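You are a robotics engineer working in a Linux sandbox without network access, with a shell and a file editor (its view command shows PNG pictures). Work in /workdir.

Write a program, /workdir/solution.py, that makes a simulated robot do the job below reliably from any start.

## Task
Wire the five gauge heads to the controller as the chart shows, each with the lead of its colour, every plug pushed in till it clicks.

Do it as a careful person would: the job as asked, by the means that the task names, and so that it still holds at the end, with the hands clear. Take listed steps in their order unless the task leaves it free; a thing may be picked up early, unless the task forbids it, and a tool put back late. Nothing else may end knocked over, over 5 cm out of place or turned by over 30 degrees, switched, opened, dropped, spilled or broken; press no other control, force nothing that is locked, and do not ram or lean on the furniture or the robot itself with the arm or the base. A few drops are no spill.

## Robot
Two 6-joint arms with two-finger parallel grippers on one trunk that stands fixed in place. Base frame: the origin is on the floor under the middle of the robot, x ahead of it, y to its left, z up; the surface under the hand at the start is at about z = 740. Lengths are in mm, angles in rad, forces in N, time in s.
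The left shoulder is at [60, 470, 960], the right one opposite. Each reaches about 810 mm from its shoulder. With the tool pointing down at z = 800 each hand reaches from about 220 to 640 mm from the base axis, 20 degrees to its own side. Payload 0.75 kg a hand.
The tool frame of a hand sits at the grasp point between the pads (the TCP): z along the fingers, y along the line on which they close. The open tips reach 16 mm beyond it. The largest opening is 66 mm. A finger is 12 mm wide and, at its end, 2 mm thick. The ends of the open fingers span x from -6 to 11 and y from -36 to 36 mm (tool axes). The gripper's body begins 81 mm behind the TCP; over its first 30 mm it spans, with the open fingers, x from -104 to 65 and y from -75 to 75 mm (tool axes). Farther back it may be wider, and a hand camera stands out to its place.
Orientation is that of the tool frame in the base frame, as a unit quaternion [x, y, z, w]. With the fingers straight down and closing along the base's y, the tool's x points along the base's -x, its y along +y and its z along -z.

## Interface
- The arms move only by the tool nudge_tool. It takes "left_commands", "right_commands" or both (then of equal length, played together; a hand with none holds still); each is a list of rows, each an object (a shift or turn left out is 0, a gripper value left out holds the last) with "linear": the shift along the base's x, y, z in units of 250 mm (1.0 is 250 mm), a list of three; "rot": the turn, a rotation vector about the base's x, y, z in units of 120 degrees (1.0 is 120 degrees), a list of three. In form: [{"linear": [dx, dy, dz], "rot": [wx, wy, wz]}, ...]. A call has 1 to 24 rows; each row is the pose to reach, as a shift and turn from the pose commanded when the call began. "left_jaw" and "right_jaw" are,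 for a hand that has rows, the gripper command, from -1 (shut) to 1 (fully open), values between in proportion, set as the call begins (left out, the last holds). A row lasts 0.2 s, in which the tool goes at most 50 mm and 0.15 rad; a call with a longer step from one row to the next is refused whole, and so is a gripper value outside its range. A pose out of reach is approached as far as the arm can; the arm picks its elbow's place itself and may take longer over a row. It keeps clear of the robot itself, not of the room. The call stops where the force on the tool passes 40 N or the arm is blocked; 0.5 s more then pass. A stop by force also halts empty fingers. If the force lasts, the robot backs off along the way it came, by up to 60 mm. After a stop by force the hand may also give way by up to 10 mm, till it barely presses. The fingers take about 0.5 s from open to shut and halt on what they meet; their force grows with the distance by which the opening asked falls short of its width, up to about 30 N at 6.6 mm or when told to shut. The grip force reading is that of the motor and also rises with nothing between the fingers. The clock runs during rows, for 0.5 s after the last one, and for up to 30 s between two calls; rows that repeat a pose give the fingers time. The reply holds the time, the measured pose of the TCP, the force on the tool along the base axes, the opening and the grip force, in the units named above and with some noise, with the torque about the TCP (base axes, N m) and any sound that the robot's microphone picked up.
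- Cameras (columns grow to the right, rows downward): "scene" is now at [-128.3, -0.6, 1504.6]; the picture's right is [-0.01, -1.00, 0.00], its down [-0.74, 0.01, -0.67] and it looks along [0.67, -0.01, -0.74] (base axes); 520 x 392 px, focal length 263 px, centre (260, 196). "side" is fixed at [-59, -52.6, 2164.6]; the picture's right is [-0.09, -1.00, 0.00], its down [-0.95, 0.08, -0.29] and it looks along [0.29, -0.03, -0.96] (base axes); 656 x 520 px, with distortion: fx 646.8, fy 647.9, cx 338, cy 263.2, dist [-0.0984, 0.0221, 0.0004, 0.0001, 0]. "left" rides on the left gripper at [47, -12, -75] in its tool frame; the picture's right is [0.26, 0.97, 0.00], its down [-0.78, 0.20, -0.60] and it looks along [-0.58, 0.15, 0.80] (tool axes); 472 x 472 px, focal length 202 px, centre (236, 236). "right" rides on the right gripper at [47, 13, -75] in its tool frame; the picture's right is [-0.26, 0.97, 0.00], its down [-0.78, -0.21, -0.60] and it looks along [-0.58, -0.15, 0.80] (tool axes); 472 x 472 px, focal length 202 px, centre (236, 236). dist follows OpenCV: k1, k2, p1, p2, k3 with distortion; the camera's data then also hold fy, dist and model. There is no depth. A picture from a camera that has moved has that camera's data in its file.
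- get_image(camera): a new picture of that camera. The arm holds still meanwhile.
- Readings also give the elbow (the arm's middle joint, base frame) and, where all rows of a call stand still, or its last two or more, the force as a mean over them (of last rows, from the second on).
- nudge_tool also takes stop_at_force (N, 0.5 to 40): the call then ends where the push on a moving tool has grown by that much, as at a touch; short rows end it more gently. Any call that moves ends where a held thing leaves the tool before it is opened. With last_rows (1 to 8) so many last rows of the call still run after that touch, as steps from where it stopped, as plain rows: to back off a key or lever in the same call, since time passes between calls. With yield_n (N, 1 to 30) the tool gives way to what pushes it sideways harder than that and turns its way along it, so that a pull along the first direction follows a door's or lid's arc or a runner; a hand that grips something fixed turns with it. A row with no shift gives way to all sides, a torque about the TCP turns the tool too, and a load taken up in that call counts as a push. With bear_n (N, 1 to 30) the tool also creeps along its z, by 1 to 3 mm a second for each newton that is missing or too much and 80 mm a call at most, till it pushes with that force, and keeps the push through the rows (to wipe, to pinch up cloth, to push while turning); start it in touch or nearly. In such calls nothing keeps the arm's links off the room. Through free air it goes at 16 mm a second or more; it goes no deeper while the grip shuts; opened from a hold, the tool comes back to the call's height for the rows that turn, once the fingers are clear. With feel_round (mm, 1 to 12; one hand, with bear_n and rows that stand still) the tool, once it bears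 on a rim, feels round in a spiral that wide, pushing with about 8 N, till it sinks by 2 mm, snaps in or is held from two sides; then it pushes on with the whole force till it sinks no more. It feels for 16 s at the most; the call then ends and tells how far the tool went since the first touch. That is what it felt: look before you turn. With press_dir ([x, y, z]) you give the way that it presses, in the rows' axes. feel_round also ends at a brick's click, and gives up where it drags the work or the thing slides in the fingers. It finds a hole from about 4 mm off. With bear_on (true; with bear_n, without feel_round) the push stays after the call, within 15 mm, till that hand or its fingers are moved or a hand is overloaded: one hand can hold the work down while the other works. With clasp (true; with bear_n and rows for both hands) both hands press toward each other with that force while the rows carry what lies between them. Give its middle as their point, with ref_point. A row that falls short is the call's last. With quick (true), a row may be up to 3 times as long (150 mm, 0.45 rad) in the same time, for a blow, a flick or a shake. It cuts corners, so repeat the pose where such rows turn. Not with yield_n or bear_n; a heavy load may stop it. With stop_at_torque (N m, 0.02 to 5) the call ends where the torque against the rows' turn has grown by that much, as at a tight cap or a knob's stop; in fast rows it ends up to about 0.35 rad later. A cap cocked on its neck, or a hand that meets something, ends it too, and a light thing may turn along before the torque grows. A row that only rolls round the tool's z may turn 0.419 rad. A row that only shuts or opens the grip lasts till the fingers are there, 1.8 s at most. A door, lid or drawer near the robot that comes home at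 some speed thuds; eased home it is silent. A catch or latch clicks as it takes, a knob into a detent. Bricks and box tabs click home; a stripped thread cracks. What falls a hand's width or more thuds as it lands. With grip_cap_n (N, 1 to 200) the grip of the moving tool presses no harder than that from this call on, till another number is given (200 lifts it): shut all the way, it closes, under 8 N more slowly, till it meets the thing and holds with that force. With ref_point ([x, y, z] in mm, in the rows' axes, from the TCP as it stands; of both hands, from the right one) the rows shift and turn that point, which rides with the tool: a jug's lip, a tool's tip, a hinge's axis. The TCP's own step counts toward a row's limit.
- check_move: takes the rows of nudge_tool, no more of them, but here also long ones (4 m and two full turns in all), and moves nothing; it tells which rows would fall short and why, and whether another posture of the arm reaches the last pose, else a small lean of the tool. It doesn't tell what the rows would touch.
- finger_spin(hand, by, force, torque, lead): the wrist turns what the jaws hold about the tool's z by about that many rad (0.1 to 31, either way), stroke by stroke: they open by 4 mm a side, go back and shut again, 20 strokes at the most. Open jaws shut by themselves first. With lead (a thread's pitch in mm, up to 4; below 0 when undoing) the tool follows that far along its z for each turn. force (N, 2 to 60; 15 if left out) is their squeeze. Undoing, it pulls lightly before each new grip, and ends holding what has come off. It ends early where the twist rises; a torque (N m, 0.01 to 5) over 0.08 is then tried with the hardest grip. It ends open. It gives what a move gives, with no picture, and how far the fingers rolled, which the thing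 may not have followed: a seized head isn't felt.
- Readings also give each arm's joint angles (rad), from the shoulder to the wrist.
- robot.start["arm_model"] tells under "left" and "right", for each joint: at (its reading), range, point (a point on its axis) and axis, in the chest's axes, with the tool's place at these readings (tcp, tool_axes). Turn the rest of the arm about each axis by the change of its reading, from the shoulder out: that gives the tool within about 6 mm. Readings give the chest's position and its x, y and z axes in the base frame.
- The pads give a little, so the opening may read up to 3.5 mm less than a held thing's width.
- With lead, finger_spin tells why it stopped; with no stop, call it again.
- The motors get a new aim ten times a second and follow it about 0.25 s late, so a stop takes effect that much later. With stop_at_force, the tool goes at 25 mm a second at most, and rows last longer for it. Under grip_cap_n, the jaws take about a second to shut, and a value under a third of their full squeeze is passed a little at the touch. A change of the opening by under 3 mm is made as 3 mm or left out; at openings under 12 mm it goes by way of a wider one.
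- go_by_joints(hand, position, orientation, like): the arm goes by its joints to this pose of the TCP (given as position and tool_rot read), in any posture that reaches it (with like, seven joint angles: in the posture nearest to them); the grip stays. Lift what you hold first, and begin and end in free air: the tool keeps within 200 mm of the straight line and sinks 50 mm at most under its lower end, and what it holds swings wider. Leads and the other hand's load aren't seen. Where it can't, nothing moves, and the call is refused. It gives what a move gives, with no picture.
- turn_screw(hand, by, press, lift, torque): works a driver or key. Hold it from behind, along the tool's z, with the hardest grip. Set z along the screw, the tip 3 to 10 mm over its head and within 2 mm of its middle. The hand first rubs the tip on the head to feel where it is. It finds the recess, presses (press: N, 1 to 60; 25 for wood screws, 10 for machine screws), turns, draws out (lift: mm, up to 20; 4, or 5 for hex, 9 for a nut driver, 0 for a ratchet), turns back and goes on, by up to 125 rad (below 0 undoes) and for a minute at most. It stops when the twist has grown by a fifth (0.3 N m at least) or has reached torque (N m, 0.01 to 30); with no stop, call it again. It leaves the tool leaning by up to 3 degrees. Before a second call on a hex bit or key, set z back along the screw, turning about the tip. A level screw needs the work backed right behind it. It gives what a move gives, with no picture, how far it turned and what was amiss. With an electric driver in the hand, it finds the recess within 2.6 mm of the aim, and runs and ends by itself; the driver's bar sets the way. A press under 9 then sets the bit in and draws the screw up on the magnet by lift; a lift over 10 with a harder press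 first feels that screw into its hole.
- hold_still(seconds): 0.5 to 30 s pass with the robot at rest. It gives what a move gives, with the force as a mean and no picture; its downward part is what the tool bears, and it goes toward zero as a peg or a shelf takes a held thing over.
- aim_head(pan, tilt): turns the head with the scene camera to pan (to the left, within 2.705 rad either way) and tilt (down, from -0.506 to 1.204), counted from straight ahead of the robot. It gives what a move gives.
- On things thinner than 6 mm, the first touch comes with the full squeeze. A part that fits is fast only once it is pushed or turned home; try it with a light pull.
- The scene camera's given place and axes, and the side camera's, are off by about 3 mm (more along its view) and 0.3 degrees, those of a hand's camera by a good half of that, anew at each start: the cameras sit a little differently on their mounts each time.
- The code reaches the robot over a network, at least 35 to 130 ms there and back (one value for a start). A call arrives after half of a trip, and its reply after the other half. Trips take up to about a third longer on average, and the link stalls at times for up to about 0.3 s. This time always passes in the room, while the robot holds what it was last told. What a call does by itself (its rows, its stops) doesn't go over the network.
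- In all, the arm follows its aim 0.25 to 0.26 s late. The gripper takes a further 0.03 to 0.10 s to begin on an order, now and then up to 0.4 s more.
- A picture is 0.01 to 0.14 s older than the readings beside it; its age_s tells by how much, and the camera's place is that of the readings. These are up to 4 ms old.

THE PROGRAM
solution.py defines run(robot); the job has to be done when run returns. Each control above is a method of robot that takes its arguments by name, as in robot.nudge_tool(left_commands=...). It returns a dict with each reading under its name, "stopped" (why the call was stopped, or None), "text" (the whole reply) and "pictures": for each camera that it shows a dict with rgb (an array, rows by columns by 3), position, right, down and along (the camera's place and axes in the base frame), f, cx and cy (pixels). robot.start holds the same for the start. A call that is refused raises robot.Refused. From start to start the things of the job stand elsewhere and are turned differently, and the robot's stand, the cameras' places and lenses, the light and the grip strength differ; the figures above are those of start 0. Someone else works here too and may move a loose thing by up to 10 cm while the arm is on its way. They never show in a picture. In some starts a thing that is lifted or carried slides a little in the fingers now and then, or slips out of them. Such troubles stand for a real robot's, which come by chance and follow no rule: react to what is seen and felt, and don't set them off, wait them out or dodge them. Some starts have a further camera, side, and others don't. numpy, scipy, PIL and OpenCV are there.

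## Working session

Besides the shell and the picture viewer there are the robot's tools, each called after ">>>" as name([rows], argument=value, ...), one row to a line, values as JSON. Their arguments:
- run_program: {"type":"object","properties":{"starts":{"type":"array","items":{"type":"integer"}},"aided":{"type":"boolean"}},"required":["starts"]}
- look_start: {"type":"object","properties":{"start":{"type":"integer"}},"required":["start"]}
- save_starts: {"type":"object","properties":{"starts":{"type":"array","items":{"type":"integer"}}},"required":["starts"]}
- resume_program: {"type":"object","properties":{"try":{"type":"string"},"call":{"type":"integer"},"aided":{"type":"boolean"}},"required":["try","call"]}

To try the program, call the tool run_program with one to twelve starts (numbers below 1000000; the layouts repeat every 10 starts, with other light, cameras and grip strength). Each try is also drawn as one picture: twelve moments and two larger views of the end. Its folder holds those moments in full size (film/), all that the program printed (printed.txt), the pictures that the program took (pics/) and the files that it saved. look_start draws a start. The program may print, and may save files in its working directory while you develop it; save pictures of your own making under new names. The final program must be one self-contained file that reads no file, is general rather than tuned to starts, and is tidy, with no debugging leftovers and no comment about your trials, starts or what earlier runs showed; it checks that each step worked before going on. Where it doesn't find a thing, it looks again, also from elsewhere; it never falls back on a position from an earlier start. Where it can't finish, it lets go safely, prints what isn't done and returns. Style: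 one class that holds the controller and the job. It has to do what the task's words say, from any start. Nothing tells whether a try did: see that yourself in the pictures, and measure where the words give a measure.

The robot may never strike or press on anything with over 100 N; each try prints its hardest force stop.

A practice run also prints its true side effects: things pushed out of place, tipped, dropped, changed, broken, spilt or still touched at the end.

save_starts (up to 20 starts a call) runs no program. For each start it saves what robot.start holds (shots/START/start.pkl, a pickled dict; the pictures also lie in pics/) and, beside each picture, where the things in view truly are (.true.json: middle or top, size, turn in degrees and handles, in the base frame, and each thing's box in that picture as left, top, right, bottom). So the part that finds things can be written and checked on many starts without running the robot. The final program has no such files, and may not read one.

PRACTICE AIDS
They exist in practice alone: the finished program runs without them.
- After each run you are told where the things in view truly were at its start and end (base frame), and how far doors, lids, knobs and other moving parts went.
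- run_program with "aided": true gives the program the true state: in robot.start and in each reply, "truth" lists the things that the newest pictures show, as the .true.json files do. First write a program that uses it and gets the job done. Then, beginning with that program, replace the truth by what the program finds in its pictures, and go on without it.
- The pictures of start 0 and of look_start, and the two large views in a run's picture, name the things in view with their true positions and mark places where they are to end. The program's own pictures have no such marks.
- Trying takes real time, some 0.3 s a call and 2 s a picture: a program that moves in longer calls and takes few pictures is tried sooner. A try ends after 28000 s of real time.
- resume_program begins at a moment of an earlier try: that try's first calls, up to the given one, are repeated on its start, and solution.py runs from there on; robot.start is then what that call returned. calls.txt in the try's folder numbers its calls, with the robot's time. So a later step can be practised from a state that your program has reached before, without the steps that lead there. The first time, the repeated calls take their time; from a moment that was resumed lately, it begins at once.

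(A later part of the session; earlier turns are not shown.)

```bash
cd /workdir && cat src/20_see.py src/25_table.py
```

```text
    # -------------------------------------------------------------- the cameras

    @staticmethod
    def camera_pose(picture):
        axes = np.array([picture['right'], picture['down'], picture['along']]).T
        return frame(picture['position'], Rotation.from_matrix(axes).as_matrix())

    def look(self, camera):
        """A new picture with the true pose of its camera and the mask of what no finger hides."""
        if camera in HANDS:
            self.wait()
        picture = self.robot.get_image(camera=camera)['pictures'][camera]
        return self.view_of(camera, picture)

    def view_of(self, camera, picture):
        view = SimpleNamespace(camera=camera, rgb=np.ascontiguousarray(picture['rgb']), f=picture['f'],
                               centre=np.array([picture['cx'], picture['cy']]) - 0.5,
                               pose=self.camera_pose(picture))
        view.free = np.ones(view.rgb.shape[:2], np.uint8)
        if camera in HANDS:
            arm = self.arms[camera]
            read = view.pose @ inverse(arm.mount)
            read[:3, 3] = self.reply[camera + '_position']
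            view.joints = self.solve_joints(camera, read, arm.joints)[0]
            view.tool = self.true_forward(camera, view.joints)[0]
            view.pose = view.tool @ self.mount(camera)
            view.fingers = {side: self.finger_mask(view, side * (arm.width / 2 + 0.3)) for side in (1, -1)}
            view.free -= cv2.dilate(view.fingers[1] | view.fingers[-1], np.ones((5, 5)))
        return view

    def finger_mask(self, view, pad):
        mask = np.zeros(view.rgb.shape[:2], np.uint8)
        rings = [[(x, pad + np.sign(pad) * y, ring[0]) for x in ring[1:3] for y in ring[3:]] for ring in FINGER]
        for lower, upper in zip(rings, rings[1:]):
            corners = project(view, lower + upper, self.mount(view.camera))
            cv2.fillConvexPoly(mask, cv2.convexHull(np.clip(corners, -5000, 5000).round().astype(np.int32)), 1)
        return mask

    # ------------------------------------------------------------------ the rig

    def find_rig(self, view):
        """The rig's place from the head's picture, by its five white gauge heads."""
        marks = [(x, y, 40, .1) for x in (10, 40, 70) for y in range(-100, 101, 20)]
        for y in GAUGES.values():
            marks += [(x, y + d, 30, 1) for x in (5, 15, 30, 45, 54) for d in (-17, 17)]
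            marks += [(x, y + d, 30, 1) for x in (5, 54) for d in (-8, 0, 8)]
            marks += [(0, y + d, z, .8) for z in (-15, 0, 15) for d in (-17, 17)]
            marks += [(x, y + d, z, 0) for x, z in ((0, -35), (0, -48), (-25, -55)) for d in (-17, -8, 0, 8, 17)]
            marks += [(72, y + d, 30, 0) for d in (-17, 17)]
            marks += [(x, y + d, 30, 0) for x in (5, 17, 30, 42, 54) for d in (-35, 35)]
        x, y, z, shade = np.array(marks).T
        shade = (shade - shade.mean()) / np.linalg.norm(shade - shade.mean())
        light = np.sqrt(view.rgb.min(2).astype(np.float32))
        places = grid(np.arange(420, 660, 12.), np.arange(-300, 300, 10.), np.radians(np.arange(-16, 17, 4.)))
        for size in (3, 1, 0):
            cos, sin = np.cos(places[:, 2:]), np.sin(places[:, 2:])
            points = np.stack([places[:, :1] + cos * x - sin * y, places[:, 1:2] + sin * x + cos * y,
                               TABLE + SOCKET_HEIGHT + z + 0 * cos], -1)
            seen = sample(light, project(view, points))
            seen -= seen.mean(1, keepdims=True)
            scores = seen @ shade / (np.linalg.norm(seen, axis=1) + 1e-6)
            best = places[scores.argmax()]
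            places = best + size * grid(*[np.arange(-4, 5)] * 3) * [1, 1, 0.004]
        return np.r_[best[:2], TABLE + SOCKET_HEIGHT, best[2]] if scores.max() > 0.55 else None

    @staticmethod
    def front_picture():
        ink = cv2.imdecode(np.frombuffer(base64.b64decode(FRONT_INK), np.uint8), cv2.IMREAD_GRAYSCALE)
        height, width = ink.shape
        fine = np.full((4 * height, 4 * width), 0.12, np.float32)
        boxes = [(0, -6, 114, 46, .2)] + [(y, 3, 22.6, 27.3, .8) for y in GAUGES.values()]
        boxes += [(y, 0, *box) for y in SOCKETS.values() for box in ((7.4, 5.4, .58), (6.4, 4.4, .03))]
        for y, z, wide, high, shade in boxes:
            edges = np.array([FRONT_TOP - z - high, FRONT_TOP - z + high, FRONT_LEFT - y - wide, FRONT_LEFT - y + wide])
            top, bottom, left, right = np.round((edges * FRONT_SCALE + .5) * 4).astype(int)
            fine[top:bottom, left:right] = shade
        on_gauge = np.abs(FRONT_LEFT - np.arange(width) / FRONT_SCALE) > 130
        plain = cv2.resize(fine, (width, height), interpolation=cv2.INTER_AREA)
        return np.where(ink > 0, np.where(on_gauge, .08, .7), plain).astype(np.float32)

    def match_front(self, view, pose, reach):
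        """For each patch in view, its likeness at all shifts up to reach; pose is in the rig's frame."""
        lens = np.array([[view.f, 0, view.centre[0]], [0, view.f, view.centre[1]], [0, 0, 1]])
        plane = np.array([[0, 0, 0], [-1 / FRONT_SCALE, 0, FRONT_LEFT], [0, -1 / FRONT_SCALE, FRONT_TOP]])
        plane[:, 2] -= pose[:3, 3]
        warp, size = lens @ pose[:3, :3].T @ plane, self.front.shape[::-1]
        grey = cv2.cvtColor(view.rgb, cv2.COLOR_RGB2GRAY).astype(np.float32)
        margin = int(reach * FRONT_SCALE)
        flat = np.pad(cv2.warpPerspective(grey, warp, size, flags=cv2.INTER_CUBIC | cv2.WARP_INVERSE_MAP),
                      margin, 'edge')
        free = cv2.warpPerspective(view.free, warp, size, flags=cv2.INTER_NEAREST | cv2.WARP_INVERSE_MAP)
        matches = []
        for y, z, wide, high in PATCHES:
            point = np.array([0, y, z])
            edges = np.array([FRONT_TOP - z - high, FRONT_TOP - z + high, FRONT_LEFT - y - wide, FRONT_LEFT - y + wide])
            top, bottom, left, right = np.round(edges * FRONT_SCALE).astype(int) + [0, 1, 0, 1]
            pixels = project(view, point + np.array([[0, 0, 0], [0, 1, 0], [0, 0, 1]]), pose)
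            detail = np.linalg.norm(pixels[1:] - pixels[0], axis=1)
            if ((point - pose[:3, 3]) @ pose[:3, 2] < 30 or detail.min() < 0.45
                    or free[top:bottom, left:right].mean() < (0.97 if reach < 5 else 0.3)):
                continue
            blur = 0.75 * FRONT_SCALE / detail
            patch = cv2.GaussianBlur(self.front[top - 9:bottom + 9, left - 9:right + 9], (0, 0), blur[0], None, blur[1])
            around = flat[top:bottom + 2 * margin, left:right + 2 * margin]
            matches.append((point, cv2.matchTemplate(around, patch[9:-9, 9:-9], cv2.TM_CCOEFF_NORMED)))
        return matches

    def front_points(self, view, pose, reach):
        points, pixels, scores = [], [], []
        for point, match in self.match_front(view, pose, reach):
            middle = len(match) // 2
            row, column = np.unravel_index(match.argmax(), match.shape)
            if match[row, column] > 0.62 and 0 < min(row, column) and max(row, column) < 2 * middle:
                shift = [0, column + peak(*match[row, column - 1:column + 2]) - middle,
                         row + peak(*match[row - 1:row + 2, column]) - middle]
                points.append(point)
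                pixels.append(project(view, point - np.array(shift) / FRONT_SCALE, pose))
                scores.append(match[row, column])
        return np.array(points), np.array(pixels), np.array(scores)

    def fit_front(self, view, reach, doubt):
        """The camera's pose in the rig's frame, from the front's lettering and sockets."""
        expected = inverse(self.rig) @ view.pose
        starts, stages = [expected], [(4.5, 1.), (3, .4), (1.7, .25)]
        if reach > 5:
            matches = self.match_front(view, expected, reach)
            if not matches:
                return None
            slack = int(reach / 5 * FRONT_SCALE) * 2 + 1
            votes = sum(cv2.dilate(np.maximum(match, 0) ** 3, np.ones((slack, slack))) for _, match in matches)
            votes, starts = cv2.GaussianBlur(votes, (0, 0), slack / 3), []
            for _ in range(4):
                row, column = np.unravel_index(votes.argmax(), votes.shape)
                starts.append(moved(expected, np.r_[0, column - len(votes) // 2, row - len(votes) // 2] / FRONT_SCALE))
                cv2.circle(votes, (int(column), int(row)), int(7 * FRONT_SCALE), 0, -1)
            stages.insert(0, (min(reach, 8), 2.))
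        best, prior = None, np.linalg.inv(doubt)
        for pose in starts:
            for search, noise in stages:
                points, pixels, scores = self.front_points(view, pose, search)
                if len(points) < 2:
                    break
                for _ in range(6):
                    misses = project(view, points, pose) - pixels
                    weight = 1 / noise / np.sqrt(1 + (misses ** 2).sum(1) / (2 * noise) ** 2)
                    rates = -(pixel_rates(view, points, pose, pose[:3, 3]) * weight[:, None, None]).reshape(-1, 6)
                    rest = (misses * weight[:, None]).ravel()
                    pose = moved(pose, -np.linalg.solve(rates.T @ rates + prior,
                                                        rates.T @ rest + prior @ gap(expected, pose)))
            else:
                good = np.linalg.norm(misses, axis=1) < 0.9
                score = (scores[good] - 0.5).sum()
                if best is None or score > best.score:
                    best = SimpleNamespace(pose=pose, score=score, count=good.sum(), rates=rates, rest=rest,
                                           points=points[good], pixels=pixels[good])
        return best

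    def camera_in_rig(self, hand, joints):
        """Where the model puts a hand's camera in the rig's frame, and how that changes with the errors."""
        tool, rates, load = self.true_forward(hand, joints)
        camera = tool @ self.mount(hand)
        rates[:3] += np.cross(rates[3:].T, camera[:3, 3] - tool[:3, 3]).T
        change = np.zeros((6, len(self.errors)))
        change[:3, :3] = -np.eye(3)
        change[:, 3] = np.r_[np.cross(camera[:3, 3] - self.rig[:3, 3], [0, 0, 1]), 0, 0, -1]
        change[:, 4:8] = rates[:, 1:5] * load
        change[:, self.arms[hand].errors] = np.hstack([rates, np.kron(np.eye(2), tool[:3, :3]), np.eye(6)[:, :3]])
        return inverse(self.rig) @ camera, np.kron(np.eye(2), self.rig[:3, :3].T) @ change

    def calibrate(self):
        """Fit the rig's place and the errors of the arms' readings to all sightings of the rig."""
        for _ in range(4):
            self.rig = frame(self.errors[:3], turn('z', np.degrees(self.errors[3])))
            normal = np.diag(1 / np.maximum(self.spread, 1e-3) ** 2)
            pull = normal @ (self.errors - self.errors_prior)
            for seen in self.sightings:
                pose, change = self.camera_in_rig(seen.hand, seen.joints)
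                rest, rates = seen.rest + seen.rates @ gap(seen.pose, pose), seen.rates @ change
                seen.misfit = np.linalg.norm(rest)
                weight = 1 / (1 + (seen.misfit / 6) ** 2) if seen.settled else 1
                normal, pull = normal + weight * rates.T @ rates, pull + weight * rates.T @ rest
            self.errors = self.errors - np.linalg.solve(normal, pull)
        self.rig = frame(self.errors[:3], turn('z', np.degrees(self.errors[3])))
        self.doubt = np.linalg.inv(normal)
        for seen in self.sightings:
            seen.settled = True

    def sight_rig(self, view, least=4):
        """Find the rig in a hand's picture and learn from it. Gives the rig's pose as that picture shows it."""
        hand = view.camera
        change = self.camera_in_rig(hand, view.joints)[1]
        scatter = np.diag([.35] * 3 + [.0015] * 3) ** 2
        doubt = change @ self.doubt @ change.T + 4 * scatter
        blur = np.sqrt(np.trace(doubt[:3, :3]) + 130 ** 2 * np.trace(doubt[3:, 3:]))
        fit = self.fit_front(view, min(2 * blur, 30), doubt)
        if fit is None or fit.count < least:
            return None
        basis, rates = np.linalg.qr(fit.rates)
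        whiten = np.linalg.inv(np.linalg.cholesky(np.eye(len(rates)) + rates @ scatter @ rates.T))
        self.sightings.append(SimpleNamespace(hand=hand, joints=view.joints, pose=fit.pose, settled=False,
                                              rates=whiten @ rates, rest=whiten @ basis.T @ fit.rest))
        self.calibrate()
        view.tool = self.true_forward(hand, view.joints)[0]
        view.pose, view.front = view.tool @ self.mount(hand), fit
        return view.pose @ inverse(fit.pose)

    # ---------------------------------------------------------------- the plugs

    @staticmethod
    def plug_model():
        """Points whose convex hulls are a plug's body, its boot, its cable's start and its nose's top."""
        corner = np.array([d for d in grid(*[[0, .4, 1, 2.4]] * 3) if d.max() > 2] + [np.ones(3)])
        corner = BODY - 2.1 + 2.1 * corner / np.linalg.norm(corner, axis=1)[:, None]
        angles = np.arange(24) * np.pi / 12

        def ring(x, radius):
            return np.c_[np.full(24, x), radius * np.cos(angles), radius * np.sin(angles)]

        return [(corner * grid(*[[-1, 1]] * 3)[:, None]).reshape(-1, 3), np.r_[ring(-15, 5.05), ring(-27, 2.85)],
                np.r_[ring(-27, 4), ring(-41, 7)], grid([BODY[0], TIP], [-5.95, 5.95], [3.95])]

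    @staticmethod
    def likeness(rgb, colour):
        """How much each pixel looks like a lead of this colour, from 0 to 1."""
        smooth = cv2.GaussianBlur(rgb.astype(np.float32), (0, 0), 0.6)
        red, green, blue = smooth.transpose(2, 0, 1)
        light = smooth.max(2) + 14
        if colour == 'red':
            like = (red - np.maximum(green, blue) - 1.2 * np.maximum(green - blue, 0)) / light / 0.45
        elif colour == 'green':
            like = (green - np.maximum(red, blue)) / light / 0.28
        elif colour == 'blue':
            like = (blue - np.maximum(red, green * 1.1)) / light / 0.25
        elif colour == 'yellow':
            like = (np.minimum(red, green * 1.25) - blue - 0.15 * light) / light / 0.45
        else:
            like = (smooth.min(2) - 60) / 90 - 3 * np.maximum(np.ptp(smooth, axis=2) / light - 0.22, 0)
        return np.clip(like, 0, 1)

    def outline(self, view, plug):
        """Points of a plug's outline in a picture: in its own frame, their pixels, normals and part."""
        hulls = []
        for part in self.plug_parts:
            pixels = project(view, apply(plug, part))
            order = cv2.convexHull(pixels.astype(np.float32), returnPoints=False)[:, 0]
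            hulls.append((part[order], pixels[order]))
        found = []
        for index in (0, 1, 3):
            points, pixels = hulls[index]
            edges = np.roll(pixels, -1, 0) - pixels
            lengths = np.linalg.norm(edges, axis=1) + 1e-9
            ends = np.r_[0, np.cumsum(lengths)]
            along = np.linspace(0, ends[-1], int(np.clip(ends[-1] / 1.5, 8, 120)) + 2)[1:-1]
            edge = np.searchsorted(ends, along) - 1
            share = ((along - ends[edge]) / lengths[edge])[:, None]
            points = points[edge] + (np.roll(points, -1, 0) - points)[edge] * share
            normals = edges[edge][:, ::-1] * [1, -1] / lengths[edge, None]
            spots = pixels[edge] + edges[edge] * share
            normals *= np.sign(((spots - pixels.mean(0)) * normals).sum(1))[:, None]
            keep = np.ones(len(spots), bool)
            for other, (_, hull) in enumerate(hulls):
                if other != index and (index, other) != (0, 3):
                    hull = hull.astype(np.float32)
                    keep &= [cv2.pointPolygonTest(hull, spot, True) < -1.2 for spot in spots.tolist()]
            found.append((points[keep], spots[keep], normals[keep], np.full(keep.sum(), index)))
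        return [np.concatenate(column) for column in zip(*found)]

    @staticmethod
    def find_edges(image, spots, normals, reach):
        """Along each normal, the offset and strength of the best edge: a fall, or any change of colour."""
        offsets = np.arange(-reach - 2, reach + 2.01, 0.25)
        profiles = sample(image, spots[:, None] + normals[:, None] * offsets[:, None])
        slope = 4 * gaussian_filter1d(profiles, 2.4, axis=1, order=1)
        slope = -slope if slope.ndim == 2 else np.linalg.norm(slope, axis=2)
        merit = slope * np.exp(-0.5 * (offsets / reach / 1.2) ** 2)
        merit[:, :8] = merit[:, -8:] = -1
        merit[:, 1:-1][(slope[:, 1:-1] < slope[:, :-2]) | (slope[:, 1:-1] < slope[:, 2:])] = -1
        rows, best = np.arange(len(spots)), np.clip(merit.argmax(1), 1, len(offsets) - 2)
        fine = peak(slope[rows, best - 1], slope[rows, best], slope[rows, best + 1])
        return offsets[best] + 0.25 * fine, np.where(merit[rows, best] > 0, slope[rows, best], 0)

    def fit_plug(self, view, like, expected, spread, free, start=None, reaches=(8, 5, 3, 2)):
        """Fit a plug's outline to a picture; spread is how far it may be from the expected pose, in its axes."""
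        axes = np.kron(np.eye(2), expected[:3, :3])
        prior = axes @ np.diag(1 / np.square(spread)) @ axes.T
        plug, colours = expected if start is None else start, view.rgb.astype(np.float32)
        for reach in (*reaches, 1.2, 1.2):
            points, spots, normals, parts = self.outline(view, plug)
            if len(spots) < 8:
                return None
            visible = sample(free.astype(np.float32), spots[None])[0] > 0.99
            if reach > 1.5:
                offsets, strength = self.find_edges(like, spots, normals, reach)
                use, noise = visible & (strength > 0.08) & (parts < 3), reach / 5
            else:
                offsets, strength = self.find_edges(colours, spots, normals, reach)
                use, noise = visible & (strength > 9), 0.25
            if use.sum() < 8:
                return None
            points, targets, normals = points[use], (spots + normals * offsets[:, None])[use], normals[use]
            for _ in range(3):
                placed = apply(plug, points)
                misses = ((project(view, placed) - targets) * normals).sum(1)
                rates = (pixel_rates(view, placed, view.pose, plug[:3, 3]) * normals[..., None]).sum(1)
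                weight = 1 / (1 + (misses / noise / 1.5) ** 2) / noise ** 2 / 3
                normal = rates.T @ (rates * weight[:, None]) + prior
                plug = moved(plug, -np.linalg.solve(normal, rates.T @ (weight * misses) + prior @ gap(expected, plug)))
        agree = (np.abs(misses) < 0.6) & (parts[use] < 3)
        return SimpleNamespace(pose=plug, quality=agree.sum() / max(1, (visible & (parts < 3)).sum()),
                               shown=visible[parts < 3].mean(), doubt=np.linalg.inv(normal), edges=targets)


    # ---------------------------------------------------------------- the table

    def open_table(self, view):
        """The mask of a picture's pixels that show the table, unhidden by fingers, rig or seated plugs."""
        free = view.free.copy()
        boxes = [apply(self.rig, grid(*box.T)) for box in self.obstacles()[np.arange(len(self.obstacles())) != 3]]
        for corners in boxes + [grid([LEDGE[0] - 80, LEDGE[0]], [y, y + 200], [TABLE, LEDGE[1]]) for y in range(-700, 700, 200)]:
            if ((corners - view.pose[:3, 3]) @ view.pose[:3, 2]).min() > 10:
                cv2.fillConvexPoly(free, cv2.convexHull(project(view, corners).round().astype(np.int32)), 0)
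        return free

    def map_table(self, view):
        """Note from a picture where the leads lie and where their loose plugs are."""
        free = self.open_table(view)
        points = grid(MAP_X, MAP_Y, [TABLE + 4]).reshape(len(MAP_X), len(MAP_Y), 3)
        pixels = project(view, points)
        shown = (sample(free, pixels) > 0) & (np.linalg.norm(points - view.pose[:3, 3], axis=2) < 430)
        whole = cv2.erode(shown.astype(np.uint8), np.ones((15, 15)))

        def in_view(pose):
            row, column = np.round((pose[:2, 3] - [MAP_X[0], MAP_Y[0]]) / CELL).astype(int)
            return 0 <= row < len(MAP_X) and 0 <= column < len(MAP_Y) and whole[row, column]

        self.loose = [plug for plug in self.loose if plug.fresh or not in_view(plug.pose)]
        for colour in COLOURS:
            like = self.likeness(view.rgb, colour)
            self.cover[colour][shown] = sample(like, pixels)[shown]
            for plug in self.spot_plugs(view, colour, like, free, shown):
                twins = [other for other in self.loose
                         if other.colour == colour and np.linalg.norm(other.pose[:3, 3] - plug.pose[:3, 3]) < 22]
                if not any(other.fresh and other.score > plug.score for other in twins):
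                    self.loose = [other for other in self.loose if all(other is not twin for twin in twins)] + [plug]

    def look_over(self, hand, place):
        if self.travel(hand, self.lookout(hand, place), 66):
            self.map_table(self.look(hand))

    def find_plugs(self, colour, count):
        """Look over the table, first where they last lay, till so many loose plugs of a colour have shown."""
        def fresh():
            return sorted([plug for plug in self.loose if plug.colour == colour and plug.fresh], key=lambda plug: -plug.score)

        def remoteness(lookout):
            middle = self.lookout(*lookout)[:2, 3] + [-85 if lookout[1][4] < -10 else -30, 0]
            return min([np.linalg.norm((plug.pose[:2, 3] - middle) * [2, 1]) for plug in self.loose
                        if plug.colour == colour and not plug.fresh] + [1000 + np.linalg.norm(self.tool(lookout[0])[:2, 3] - middle)])

        for places in (LOOKOUTS, SPARE_LOOKOUTS):
            untried = [(hand, place) for hand in HANDS for place in places]
            while untried and len(fresh()) < count:
                lookout = min(untried, key=remoteness)
                untried.remove(lookout)
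                self.look_over(*lookout)
        found = fresh()[:count]
        self.loose = [plug for plug in self.loose if plug.colour != colour] + found
        return found
```

```bash
cd /workdir && cat src/30_plan.py src/40_job.py
```

```text
    # ------------------------------------------------------------- the planning

    @staticmethod
    def hand_model():
        """Points on the shut hand in the tool's frame, and which way each goes as it opens."""
        rings = np.array(FINGER)
        points = []
        for z in np.r_[16.5, np.arange(10, -76, -6)]:
            x_from, x_to, inner, outer = (np.interp(-z, -rings[:, 0], rings[:, k]) for k in range(1, 5))
            points += [(x, side * y, z, side) for x in (x_from, (x_from + x_to) / 2, x_to) for y in (inner, outer)
                       for side in (1, -1)]
        for low, high in HAND_BOXES:
            box = grid(*[np.linspace(a, b, int((b - a) / 13) + 2) for a, b in zip(low, high)])
            points += [(*p, 0) for p in box[((box == low) | (box == high)).sum(1) > 1]]
        points = np.array(points)
        return points[:, :3], points[:, 3]

    def hand_points(self, pose, opening):
        return apply(pose, self.hull + np.outer(self.hull_side, [0, opening / 2, 0]))

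    def obstacles(self):
        plugs = [((-42, SOCKETS[name] - 8, -7), (0, SOCKETS[name] + 8, 7)) for name in self.seated]
        return np.array(RIG_BOXES + plugs, float)

    def clearance(self, pose, opening):
        """How far the hand is from the rig, the seated plugs and the robot's own front."""
        points = self.hand_points(pose, opening)
        ledge = np.hypot(*np.maximum(points[:, ::2] - LEDGE, 0).T).min()
        local, boxes = apply(inverse(self.rig), points)[:, None], self.obstacles()
        outside = np.maximum(np.maximum(boxes[:, 0] - local, local - boxes[:, 1]), 0)
        return min(ledge, np.sqrt((outside ** 2).sum(2).min()))

    def wrist_offset(self, hand, pose):
        """Where the wrist is from the shoulder."""
        arm = self.arms[hand]
        return pose[:3, 3] - np.linalg.norm(arm.tool[:3, 3] - arm.points[4]) * pose[:3, 2] - arm.points[1]

    def posture(self, hand, pose, bend=0.2):
        """Joint readings for a true pose, elbow up and wrist bent down by bend at least, or None."""
        arm = self.arms[hand]
        wrist = self.wrist_offset(hand, pose)
        if np.linalg.norm(wrist) > 596:
            return None
        bearing = np.arctan2(wrist[1], wrist[0])
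        roll = (np.arctan2(-pose[0, 1], pose[1, 1]) - bearing + np.pi) % (2 * np.pi) - np.pi
        guess = np.array([bearing * np.sign(arm.axes[0, 2]), 0.5, 1.6, 0, 1., roll * np.sign(arm.axes[5, 2])])
        joints, miss = self.solve_joints(hand, pose, guess, self.true_forward)
        room = np.minimum(joints - arm.limits[:, 0], arm.limits[:, 1] - joints).min()
        return joints if miss < 1 and room > 0.07 and joints[4] > bend and abs(joints[3]) < 2.2 else None

    def strain(self, hand, pose):
        """A cost that grows as the arm nears the end of its reach."""
        return max(0, np.linalg.norm(self.wrist_offset(hand, pose)) - 555) / 12

    def socket(self, name, rig=None):
        return (self.rig if rig is None else rig) @ frame([0, SOCKETS[name], 0])

    def socket_hand(self, name):
        return 'left' if self.socket(name)[1, 3] > 0 else 'right'

    def can_insert(self, hand, held, name):
        """Whether this hand, holding a plug so, can take it into this socket."""
        if hand != self.socket_hand(name) or not 12 < np.degrees(np.arctan2(held[2, 0], -held[2, 2])) < 50:
            return False
        seat = self.socket(name) @ frame([-BODY[0], 0, 0]) @ inverse(held)
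        return (abs(held[1, 1]) > 0.99 and self.clearance(seat, 16) > 3.5
                and all(self.posture(hand, moved(seat, [x, 0, z]), 0.3) is not None for x, z in ((0, 0), (-65, 25))))

    def grasp_of(self, tilt, lean=0, along=4, high=0, flip=0):
        """A way to take a plug off the table: the tool's pose and its way up, in the plug's frame."""
        pose = tool_frame([0, 0, 0], 180 * flip, tilt, lean)
        opening = 25 if lean else 28
        lowest = self.hand_points(pose, opening)[:, 2].min()
        pose[:3, 3] = np.r_[[along, 0] - 16.5 * pose[:2, 2], (1.8 if lean else 2.8) + high - BODY[2] - lowest]
        away = turn('ZX', 180 * flip, lean)[:, 2]
        return SimpleNamespace(pose=pose, away=away, opening=opening, kind=(along, high), tilt=tilt, lean=lean)

    def grasp_room(self, plug, grasp):
        return min(self.clearance(plug @ moved(grasp.pose, up * grasp.away), opening)
                   for up, opening in ((0, grasp.opening), (18, grasp.opening), (42, 44), (90, 44)))

    def covered(self, colours, plug, points):
        """How much of these points round a plug lies on leads of these colours."""
        cells = (apply(plug, points)[None, :, 1::-1] - [MAP_Y[0], MAP_X[0]]) / CELL
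        return np.max([sample(self.cover[colour], cells)[0] for colour in colours], 0).mean()

    def choose_grasp(self, plug, name, failed):
        """The best hand and grasp for a loose plug: one that serves for the socket, else one to move it by."""
        others = [colour for colour in COLOURS if colour != plug.colour]
        crowding = {along: self.covered(others, plug.pose, grid(along + np.arange(-7, 7, 2), [-15, -12, -9, 9, 12, 15], [0]))
                    for along in (4, -3, -9, 10)}
        best_tilt = 35 if abs(self.socket(name)[1, 3]) < 190 else 28 if abs(self.socket(name)[1, 3]) < 290 else 21
        options = []
        for tilt, lean, flip, along in grid([35, 28, 21, 10, 0], [0, 7, -7, 14, -14, 21, -21, 28, -28], [0, 1], [*crowding]):
            room = self.grasp_room(plug.pose, self.grasp_of(tilt, lean, along, 0, flip))
            for high in (0, 3) if room > 3 else ():
                cost = (0.25 * abs(lean) + 0.8 * max(0, 12 - room) + 0.6 * high + 0.2 * abs(along - 4) + 2 * flip
                        + (25 - 4 * high) * crowding[along] + 6 * failed.count((along, high)))
                grasp = (tilt, lean, along, high, flip)
                if tilt > 20 and abs(lean) < 10 and abs(along) < 5 and not flip:
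                    options.append((cost + 0.12 * abs(tilt - best_tilt), True, self.socket_hand(name), grasp))
                options += [(cost + 7 + 0.05 * abs(tilt - 10), False, hand, grasp) for hand in HANDS]
        best = None
        for cost, direct, hand, grasp in sorted(options):
            if best is not None and cost >= best.cost:
                break
            grasp = self.grasp_of(*grasp)
            poses = [plug.pose @ moved(grasp.pose, up * grasp.away) for up in (0, 90)]
            cost += self.strain(hand, poses[0])
            if ((best is None or cost < best.cost) and all(self.posture(hand, pose) is not None for pose in poses)
                    and (not direct or self.can_insert(hand, inverse(grasp.pose), name))):
                best = SimpleNamespace(cost=cost, direct=direct, hand=hand, **vars(grasp))
        return best

    def choose_place(self, hand, colour, held, name):
        """A clear place for the held plug, from which the socket's hand can take it well."""
        now, taker = self.tool(hand) @ held, self.socket_hand(name)
        anchors = [self.socket(other)[:3, 3] for other in self.seated if self.seated[other] == colour]
        others = [other for other in COLOURS if other != colour]
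        footprint = grid(np.arange(-25, 30, 6), np.arange(-18, 19, 4), [0])
        grasp, options = self.grasp_of(35), []
        for yaw in range(-90, 91, 30):
            rotation = turn('z', yaw)
            for x, y in grid(np.arange(270, self.rig[0, 3] - 95, 10), np.arange(-440, 441, 20)):
                place = frame([x, y, TABLE + BODY[2]], rotation)
                cost = (np.hypot(x - now[0, 3], y - now[1, 3]) / 70 + abs(yaw - 0.6 * heading(now)) / 45
                        + self.strain(hand, place @ inverse(held)) + self.strain(taker, place @ grasp.pose))
                if cost < 14 and all(np.linalg.norm(place[:3, 3] - anchor) < SPAN - 40 for anchor in anchors):
                    options.append((cost + 25 * self.covered(others, place, footprint) + 0.3 * self.covered([colour], place, footprint), place))
        for _, place in sorted(options, key=lambda option: option[0]):
            poses = [(hand, place @ inverse(held)), (taker, place @ grasp.pose)]
            if all(self.clearance(pose, 30) > 22 and self.posture(who, pose) is not None
                   and self.posture(who, moved(pose, [0, 0, 90])) is not None for who, pose in poses):
                return place
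        return None

    # ---------------------------------------------------------------- the moves

    def lookout(self, hand, place):
        x, y, z, yaw, tilt = place
        return tool_frame([x, SIDE[hand] * y, z], SIDE[hand] * yaw, tilt)

    def rise(self, hand, opening=None):
        """Bring a hand straight up, clear of the leads and the rig."""
        for _ in range(3):
            tool = self.tool(hand)
            if tool[2, 3] > 815 or self.go(hand, moved(tool, [0, 0, 845 - tool[2, 3]]), opening, 25):
                break

    def travel(self, hand, pose, opening=None, pace=40., alone=True):
        """Swing a hand to a raised pose, over whatever stands between, with the other hand out of its way."""
        other = HANDS[1 - HANDS.index(hand)]
        if alone and SIDE[other] * self.tool(other)[1, 3] < 385:
            self.park(other)
        arm, joints = self.arms[hand], self.posture(hand, pose, 0.1)
        if joints is None:
            return False
        ends = (self.tool(hand), pose)
        room = min(18, *(self.clearance(end, arm.width) for end in ends)) - 3
        floor = min(840, *(end[2, 3] for end in ends)) - 8
        for hop in (0, 25, 50, 90):
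            if all(self.clearance(between, arm.width) >= room and between[2, 3] >= floor
                   for between in self.swing(hand, arm.joints, joints, hop, 20, self.true_forward)):
                break
        return self.drive(hand, joints, opening, pace, hop=hop)

    def park(self, hand):
        self.rise(hand)
        return any(self.travel(hand, self.lookout(hand, LOOKOUTS[0]), 66, alone=False) for _ in range(2))

    def holding(self, hand):
        return 11 < self.arms[hand].width < 21

    def examine(self, view, plug):
        """The pose of a plug on the table from a close picture, or None if it isn't there."""
        like, best = self.likeness(view.rgb, plug.colour), None
        for shift in ((0, 0), (0, 7), (0, -7), (9, 0), (-9, 0)):
            fit = self.fit_plug(view, like, plug.pose, [10, 10, 4, .08, .08, .2], view.free,
                                plug.pose @ frame([*shift, 0]), (14, 8, 5, 3, 2))
            if fit is not None and (best is None or fit.quality > best.quality):
                best = fit
            if best is not None and best.quality > 0.7:
                break
        view.fit = best
        if best is None or best.quality < 0.4:
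            return None
        height = best.pose[2, 3] - TABLE - BODY[2]
        return frame([*best.pose[:2, 3], TABLE + BODY[2] + (height if height > 2.5 else 0)], turn('z', heading(best.pose)))

    def fit_held(self, view, colour, held):
        """Where the plug sits in the hand, from that hand's picture, or None if it doesn't show."""
        free = 1 - cv2.dilate(view.fingers[-SIDE[view.camera]], np.ones((5, 5)))
        like, expected, best = self.likeness(view.rgb, colour), view.tool @ held, None
        for along, pitch in ((0, 0), (5, 0), (-5, 0), (0, 12), (0, -12)):
            fit = self.fit_plug(view, like, expected, [5, 1.5, 4, .04, .15, .03], free,
                                expected @ frame([along, 0, 0], turn('y', pitch)))
            if fit is not None and (best is None or fit.quality > best.quality):
                best = fit
            if best is not None and best.quality > 0.72:
                break
        view.fit = best
        return inverse(view.tool) @ best.pose if best is not None and best.quality > 0.4 else None

    def pick(self, plug, grasp):
        """Take a plug off the table. Gives its pose in the tool's frame, or None with the hand empty."""
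        hand = grasp.hand

        def above(pose, up):
            return pose @ moved(grasp.pose, up * grasp.away)

        if not (self.travel(hand, above(plug.pose, 90), 44) and self.go(hand, above(plug.pose, 42), pace=25)):
            return None
        pose = self.examine(self.look(hand), plug)
        if (pose is not None and self.grasp_room(pose, grasp) > 1.5
                and self.go(hand, above(pose, 17), grasp.opening, 12, within=2.5)
                and self.go(hand, above(pose, 0), pace=6, within=1.2)):
            held = inverse(self.tool(hand)) @ pose
            held = moved(held, [0, -held[1, 3], 0, 0, 0, 0])
            self.grip(hand, 0)
            if self.holding(hand):
                if self.go(hand, above(pose, 80), pace=20) and self.holding(hand):
                    level = inverse(self.grasp_of(grasp.tilt).pose)[:3, :3] @ turn('z', 180 * (held[1, 1] < 0))
                    held = frame(held[:3, 3], level)
                    seen = self.fit_held(self.look(hand), plug.colour, held)
                    return held if seen is None else seen
                self.go(hand, above(pose, 3), pace=20)
            self.grip(hand, grasp.opening)
        self.go(hand, above(plug.pose if pose is None else pose, 90), pace=25)
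        return None

    def lay_down(self, hand, held, place):
        """Put the held plug on the table and let go."""
        pose = place @ inverse(held)
        pose[2, 3] += max(1, TABLE + 2.5 - self.hand_points(pose, 28)[:, 2].min())
        if self.travel(hand, moved(pose, [0, 0, 65]), pace=25):
            self.go(hand, moved(pose, [0, 0, 12]), pace=20)
            self.go(hand, pose, pace=6, within=2)
        self.grip(hand, 30)
        self.rise(hand)

    def tip_error(self, hand, held, socket):
        """Where the plug's nose is, in the socket's frame."""
        return apply(inverse(socket) @ self.tool(hand) @ held, [TIP, 0, 0])

    def push_home(self, hand, held, socket, offset):
        """From just before a socket, lead the nose in and push with a growing force till it clicks."""
        arm, clicks = self.arms[hand], self.clicks

        def joints_at(depth, y=offset[0], z=offset[1]):
            return self.joints_for(hand, socket @ frame([depth - TIP, y, z]) @ inverse(held))

        # A steady run-in keeps every joint on one side of its friction, so that the lag can be learned.
        way = (joints_at(0) > joints_at(-20)).astype(int)
        if not self.drive(hand, joints_at(-21), pace=4):
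            return False
        lag = np.where((arm.way > 0) == way, arm.aim - arm.joints, arm.lag[way, np.arange(6)])
        for depth in (-17, -13.5, -10.5, -8, -6, -4.8, -4, -3.4):
            if not self.aim_at(hand, joints_at(depth) + lag):
                return False
            lag += 0.65 * (arm.aim - arm.joints - lag)
            tip = self.tip_error(hand, held, socket)
            if depth > -7 and np.abs(tip[1:] - offset).max() < 0.6:
                break
        # A force along the socket's axis bends each joint by its share; commanding that keeps the hand on line.
        tool, rates, _ = self.true_forward(hand, arm.joints)
        lever = apply(tool @ held, [TIP, 0, 0]) - tool[:3, 3]
        bend = (rates[:3].T + np.cross(rates[3:].T, lever)) @ socket[:3, 0] / STIFFNESS
        force, depth = 0, tip[0]
        for step in range(22):
            target = joints_at(min(depth, 9.5) + (4 if depth < -3 else 2.5), *offset * (depth < 1))
            if not self.aim_at(hand, target + lag + force * bend):
                break
            before, depth = depth, self.tip_error(hand, held, socket)[0]
            if not self.holding(hand) or self.clicks > clicks and depth - before < 0.8:
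                break
            if depth - before < 0.8 and step:
                force += 5
            if force > (10 if depth < 0.5 else 20 if depth < 3.5 else 40):
                break
        return self.clicks > clicks

    def insert(self, hand, colour, held, name):
        """Take the held plug into a socket. Gives None once it has clicked, else how it is held now."""
        socket = self.socket(name)

        def before(depth, up):
            return socket @ frame([depth - TIP, 0, up]) @ inverse(held)

        if not self.travel(hand, before(-55, 30), pace=25):
            return held
        for offset in np.array(OFFSETS):
            for depth, up in ((-38, 24), (-31, 4)):
                if not (self.go(hand, before(depth, up), pace=12, within=3) and self.holding(hand)):
                    return held
                view = self.look(hand)
                rig = self.sight_rig(view)
                if rig is not None or up > 10:
                    socket = self.socket(name, rig)
                seen = self.fit_held(view, colour, held)
                held = held if seen is None else seen
                if not self.can_insert(hand, held, name):
                    return held
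            clicked = self.push_home(hand, held, socket, offset)
            self.recover(hand)
            if clicked:
                self.grip(hand, 27)
                self.go(hand, moved(self.tool(hand), [-14, 0, 42]), pace=12)
                return None
            self.go(hand, moved(self.tool(hand), -(self.tip_error(hand, held, socket)[0] + 22) * socket[:3, 0]), pace=5)
        return held

    # ------------------------------------------------------------------ the job

    def learn_rig(self):
        """Find the rig with the head's camera, then learn both arms' errors from close pictures of it."""
        for hand in HANDS:
            self.recover(hand)
            self.go(hand, tool_frame([330, 430 * SIDE[hand], 950], 0, 10))
        found = self.find_rig(self.look('scene'))
        self.errors[:4] = self.errors_prior[:4] = found
        self.calibrate()
        for hand in HANDS:
            side = SIDE[hand]
            far = side * self.rig[1, 3] + (240 if side > 0 else 200)
            for x, y, z, yaw, tilt in [(-110, far / 2 + 15, 880, 0, 20), (-90, far, 860, 0, 22), (-60, far - 40, 830, -30, 35),
                                       (-60, 60, 830, 30, 35), (-50, 20, 825, 0, 40), (-80, far - 80, 850, 60, 15)]:
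                if self.travel(hand, self.lookout(hand, (self.rig[0, 3] + x, y, z, yaw, tilt))):
                    self.sight_rig(self.look(hand))

    def next_plug(self, colour, sockets):
        """Which of a lead's loose plugs goes next, and into which socket."""
        plugs = sorted(self.find_plugs(colour, len(sockets)), key=lambda plug: heading(plug.pose))
        sockets = sorted(sockets, key=SOCKETS.get)
        if len(plugs) < len(sockets):
            pairs = [(plug, min(sockets, key=lambda name: abs(self.socket(name)[1, 3] - plug.pose[1, 3]))) for plug in plugs]
        else:
            pairs = list(zip(plugs, sockets))
        options = []
        for plug, name in pairs:
            grasp = self.choose_grasp(plug, name, self.failed[colour])
            drag = max([np.linalg.norm(other.pose[:3, 3] - self.socket(name)[:3, 3]) - SPAN - 20
                        for other in plugs if other is not plug] + [0])
            if grasp is not None:
                options.append((grasp.cost + drag / 15, plug, name, grasp))
        return min(options, key=lambda option: option[0])[1:] if options else None

    def wire(self, colour, sockets):
        """Plug both ends of one lead in."""
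        for _ in range(14):
            empty = [name for name in sockets if name not in self.seated]
            choice = self.next_plug(colour, empty) if empty else None
            if choice is None:
                return
            plug, name, grasp = choice
            hand = grasp.hand
            if not grasp.direct:
                self.look_over(hand, LOOKOUTS[1])
            held = self.pick(plug, grasp)
            for other in self.loose:
                other.fresh = False
            if held is None:
                self.failed[colour].append(grasp.kind)
                continue
            if self.can_insert(hand, held, name) and 14 < self.arms[hand].width < 15.8:
                held = self.insert(hand, colour, held, name)
            elif grasp.direct:
                self.failed[colour].append(grasp.kind)
            if held is None:
                self.seated[name] = colour
                self.loose.remove(plug)
                self.failed[colour].clear()
            elif self.holding(hand):
                self.rise(hand)
                place = self.choose_place(hand, colour, held, name)
                plug.pose = plug.pose if place is None else place
                self.lay_down(hand, held, plug.pose)
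            self.rise(hand)

    def run(self):
        self.learn_rig()
        chart = {'red': ('A', 'CH2'), 'blue': ('B', 'CH4'), 'yellow': ('C', 'CH1'), 'green': ('D', 'CH5'), 'white': ('E', 'CH3')}
        for hand in HANDS[::-1]:
            for place in LOOKOUTS[::-1]:
                self.look_over(hand, place)
        waiting = list(chart)
        while waiting:
            colour = max(waiting, key=lambda c: max([p.pose[0, 3] for p in self.loose if p.colour == c] + [0]))
            waiting.remove(colour)
            self.wire(colour, chart[colour])
        for hand in HANDS:
            self.park(hand)
```

```bash
cd /workdir && cat dev.py build.py dviews.py viewrun.py tools.py; ls runs
```

```text
import pickle, time, traceback
np.set_printoptions(precision=2, suppress=True, linewidth=200)
def show(p):
    return f"{np.round(p[:3,3],1)} {np.round(Rotation.from_matrix(p[:3,:3]).as_euler('ZYX',degrees=True),1)}"
def hshow(held):
    g=inverse(held); return f"tip {np.round(apply(g,[0,0,16.5]),1)} tilt {np.degrees(np.arctan2(g[0,2],-g[2,2])):.1f} yaxis {g[:3,1].round(2)}"
class Dev(Wiring):
    USE_TRUTH=False
    def __init__(s, robot):
        s.f=open('log.txt','w'); s.views=[]; s.calls=[]; s.n=0; s.truth=robot.start.get('truth'); s.t0=time.time(); s.watch=None
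        super().__init__(robot)
    def say(s,*a):
        print(f"[{s.n} t{s.reply['clock']:.0f} r{time.time()-s.t0:.0f}]",*a,file=s.f); s.f.flush()
    def call(s,control,**k):
        super().call(control,**k); s.n+=1
        s.calls.append((s.n,control,k,{a:b for a,b in s.reply.items() if a not in('pictures','truth','text')},{h:s.arms[h].joints.copy() for h in HANDS}))
        if s.reply['stopped']: s.say('STOP',s.reply['stopped'])
        if 'reach' in s.reply['text']: s.say('REACH',[l for l in s.reply['text'].split('\n') if 'reach' in l])
        if s.reply.get('heard'): s.say('HEARD',s.reply['heard'])
        if s.watch:
            h,held,sock=s.watch; a=s.arms[h]; s.say('    tip',s.tip_error(h,held,sock),'F',s.reply[h+'_wrist_force'],'lag',((a.aim-a.joints)*1000).round(0))
    def look(s,cam):
        if cam in HANDS: s.wait()
        r=s.robot.get_image(camera=cam); s.n+=1; s.truth=r.get('truth')
        v=s.view_of(cam,r['pictures'][cam]); v.n=s.n; v.truth=s.truth; v.seated=dict(s.seated); v.rig=s.rig; v.errors=s.errors.copy(); v.width=s.arms[cam].width if cam in HANDS else 0; s.views.append(v); return v
    def sight_rig(s,view,least=4):
        before=inverse(s.rig)@view.pose
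        r=super().sight_rig(view,least)
        if r is None: s.say('rig NOT seen',view.camera)
        else:
            g=gap(before,view.front.pose); s.say('rig',view.camera,'n',view.front.count,'jump',g[:3],np.degrees(g[3:]),'misfit %.1f'%s.sightings[-1].misfit,'loc-glob',(r[:3,3]-s.rig[:3,3]))
        return r
    def learn_rig(s):
        super().learn_rig(); e=s.errors; s.say('RIG',e[:4],'sag',np.degrees(e[4:8]))
        for h in HANDS:
            a=e[s.arms[h].errors]; s.say(h,np.degrees(a[:6]),a[6:9],np.degrees(a[9:12]),a[12:])
    def tplugs(s,col):
        return [(frame(np.array(t['centre'],float),turn('z',t['yaw']+90))@frame([-2.6,0,0]),t) for t in s.truth or [] if t['name']==col+' gauge plug']
    def map_table(s,view):
        view.kind='survey'; t=time.time(); super().map_table(view)
        s.say('survey',view.camera,view.tool[:3,3].round(),'%.1fs'%(time.time()-t),' '.join(f"{p.colour[0]}({p.pose[0,3]:.0f},{p.pose[1,3]:.0f},{heading(p.pose):.0f}|{p.score:.2f})" for p in s.loose if p.fresh))
    def spot_plugs(s,view,colour,like,free,shown):
        if not s.USE_TRUTH: return super().spot_plugs(view,colour,like,free,shown)
        out=[]
        for p,t in s.tplugs(colour):
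            r,c=np.round((p[:2,3]-[MAP_X[0],MAP_Y[0]])/CELL).astype(int)
            if p[2,3]<785 and 5<r<len(MAP_X)-6 and shown[r-3:r+4,c-3:c+4].all():
                p[2,3]=747; out.append(SimpleNamespace(colour=colour,pose=p,score=1.,fresh=True))
        return out
    def next_plug(s,colour,sockets):
        r=super().next_plug(colour,sockets)
        if r is None: s.say('PLAN none',colour)
        else:
            p,name,g=r; s.say('PLAN',colour,name,show(p.pose),g.hand,'direct' if g.direct else 'move','tilt',g.tilt,'lean',g.lean,g.kind,'flip',g.pose[1,1]<0,'cost %.1f room %.1f'%(g.cost,s.grasp_room(p.pose,g)))
        return r
    def examine(s,view,plug):
        view.kind='close'; view.colour=plug.colour; view.expected=plug.pose.copy(); r=super().examine(view,plug); f=view.fit
        tr=sorted(s.tplugs(plug.colour),key=lambda a:np.linalg.norm(a[0][:3,3]-plug.pose[:3,3]))[:1]
        s.say('close',None if f is None else 'q%.2f '%f.quality+show(f.pose),'truth',[(p[:3,3].round(1),t['yaw']+90,t['tilt'],t['foot_top_z']) for p,t in tr]); return r
    def fit_held(s,view,colour,held):
        view.kind='held'; view.colour=colour; view.expected=view.tool@held; r=super().fit_held(view,colour,held); f=view.fit
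        s.say('held',None if f is None else 'q%.2f '%f.quality+hshow(inverse(view.tool)@f.pose),'w',s.arms[view.camera].width); return r
    def grip(s,h,opening):
        r=super().grip(h,opening); s.say('grip',h,opening,'->',r,'at',s.tool(h)[:3,3].round(1),'F',s.reply[h+'_wrist_force']); return r
    def choose_place(s,*a):
        t=time.time(); r=super().choose_place(*a); s.say('PLACE',None if r is None else show(r),'%.1fs'%(time.time()-t)); return r
    def push_home(s,h,held,sock,off):
        s.say('push',off); s.watch=(h,held,sock)
        try: r=super().push_home(h,held,sock,off)
        finally: s.watch=None
        s.say('CLICKED' if r else 'MISSED'); return r
    def wire(s,*a):
        super().wire(*a); s.say('SEATED',s.seated); s.look('scene'); s.save()
    def travel(s,h,pose,*a,**k):
        r=super().travel(h,pose,*a,**k)
        if not r: s.say('TRAVEL FAILED',h,show(pose),s.posture(h,pose,.1))
        return r
    def go(s,h,pose,*a,**k):
        r=super().go(h,pose,*a,**k)
        if not r: s.say('GO FAILED',h,show(pose))
        return r
    def save(s):
        V=[SimpleNamespace(**{k:x for k,x in vars(v).items() if k not in('free','fingers','rgb')}) for v in s.views]
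        pickle.dump(dict(views=V,calls=s.calls,errors=s.errors,sightings=s.sightings,arms=s.arms,rig=s.rig),open('dump.pkl','wb'))
def run(robot):
    w=Dev(robot); w.USE_TRUTH=bool(robot.start.get('truth')) and not hasattr(Wiring,'spot_plugs')
    try: w.run()
    except Exception: w.say(traceback.format_exc()); print('ERR')
    w.say('END',w.seated); print('seated',len(w.seated),'clock',w.reply['clock']); w.save()
import sys,glob,base64,cv2,textwrap
ink=cv2.imread('ink.png',0); b=base64.b64encode(cv2.imencode('.png',(ink>0).astype('uint8')*255,[cv2.IMWRITE_PNG_BILEVEL,1,cv2.IMWRITE_PNG_COMPRESSION,9])[1]).decode()
txt=''.join(open(f).read() for f in sorted(glob.glob('src/*.py')))
txt=txt.replace('@INK@','(\n'+'\n'.join("    '"+l+"'" for l in textwrap.wrap(b,108))+')')
open('core.py','w').write(txt)
extra=''.join('\n\n'+open(f).read() for f in sys.argv[1:])
open('solution.py','w').write(txt+extra)
from tools import *
from core import *
import core
def load(run):
    """views of a run with their pictures and masks, and a Wiring to work on them"""
    D=pickle.load(open(f'runs/{run}/dump.pkl','rb'))
    class R: pass
    r=R(); r.start=pickle.load(open('shots/0/start.pkl','rb')); w=Wiring(r); w.arms=D['arms']; w.errors=D['errors']; w.rig=D['rig']
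    FS=[f for f in sorted(glob.glob(f'runs/{run}/pics/*.png')) if '/000_' not in f]
    FS=FS[-len(D['views']):] if len(FS)>=len(D['views']) else FS
    for v,f in zip(D['views'],FS): v.file=f; v.run=run
    return w,[v for v in D['views'] if hasattr(v,'file')]
def ready(w,v):
    v.rgb=np.ascontiguousarray(cv2.imread(v.file)[...,::-1]); w.errors=v.errors; w.rig=v.rig; w.seated=v.seated
    v.free=np.ones(v.rgb.shape[:2],np.uint8)
    if v.camera in HANDS:
        v.fingers={s:w.finger_mask(v,s*(v.width/2+.3)) for s in(1,-1)}; v.free-=cv2.dilate(v.fingers[1]|v.fingers[-1],np.ones((5,5)))
    return v
def tplugs(v,col=None):
    return [(t['name'].split()[0],frame(np.array(t['centre'],float),turn('z',t['yaw']+90))@frame([-2.6,0,0]),t) for t in v.truth or [] if 'plug' in t['name'] and (col is None or t['name'].startswith(col))]
import sys
from tools import *
from core import *
run=sys.argv[1]; D=pickle.load(open(f'runs/{run}/dump.pkl','rb')); sel=[int(a) for a in sys.argv[4:]]; Z=float(sys.argv[2]); half=int(sys.argv[3]); ims=[];lab=[]
w=Wiring.__new__(Wiring); w.plug_parts=w.plug_model()
FS=[f for f in sorted(glob.glob(f'runs/{run}/pics/*.png')) if '/000_' not in f][-len(D['views']):]
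for v,f in zip(D['views'],FS):
    if v.n not in sel: continue
    im=cv2.imread(f); fit=getattr(v,'fit',None)
    u=project(v,fit.pose[:3,3]).astype(int) if fit is not None and half<200 else np.array([236,236]) if half>=200 else np.array([236,185])
    im=cv2.getRectSubPix(im,(2*half+1,2*half+1),tuple(map(float,u))); im=cv2.resize(im,None,fx=Z,fy=Z,interpolation=cv2.INTER_CUBIC)
    dot=lambda q,c,r=1:cv2.circle(im,tuple(((q-u+half+.5)*Z-.5).round().astype(int)),r,c,-1)
    if fit is not None:
        for q in w.outline(v,fit.pose)[1]: dot(q,(255,0,255))
        if Z>3:
            for q in fit.edges: dot(q,(255,255,0))
    if hasattr(v,'front'):
        for q in v.front.pixels: dot(q,(0,255,0),3)
    if v.camera!='scene':
        P=v.front.pose if hasattr(v,'front') else inverse(D['rig'])@v.pose
        for y in SOCKETS.values():
            c=np.array([(0,y+a,b) for a,b in[(-6.4,-4.4),(6.4,-4.4),(6.4,4.4),(-6.4,4.4)]])
            if (c[0]-P[:3,3])@P[:3,2]>20: cv2.polylines(im,[((project(v,c,P)-u+half+.5)*Z-.5).round().astype(np.int32)],True,(0,255,255),1)
        im=im[::-1,::-1].copy()
    ims.append(im); lab.append(v.n)
mont(ims,min(len(ims),max(1,int(1900//ims[0].shape[1]))),'tmp/a.png',1,lab)
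import cv2, numpy as np, pickle, json, glob, os
def mont(ims, cols, out, scale=1, labels=None):
    ims=[cv2.imread(i) if isinstance(i,str) else i for i in ims]
    if scale!=1: ims=[cv2.resize(i,None,fx=scale,fy=scale,interpolation=cv2.INTER_CUBIC if scale>1 else cv2.INTER_AREA) for i in ims]
    h=max(i.shape[0] for i in ims); w=max(i.shape[1] for i in ims)
    rows=(len(ims)+cols-1)//cols
    M=np.zeros((rows*h,cols*w,3),np.uint8)
    for k,i in enumerate(ims):
        if i.ndim==2: i=cv2.cvtColor(i,cv2.COLOR_GRAY2BGR)
        i=i.copy()
        if labels: cv2.putText(i,str(labels[k]),(3,14),0,0.5,(0,255,255),1)
        M[(k//cols)*h:(k//cols)*h+i.shape[0],(k%cols)*w:(k%cols)*w+i.shape[1]]=i
    cv2.imwrite(out,M)
002_start0
003_start0
004_start10
004_start20
005_start1
005_start2
006_start3
007_start2
008_start2
009_start2
010_start2
011_start2
011_start5
011_start8
012_start2
012_start3
012_start6
012_start9
```

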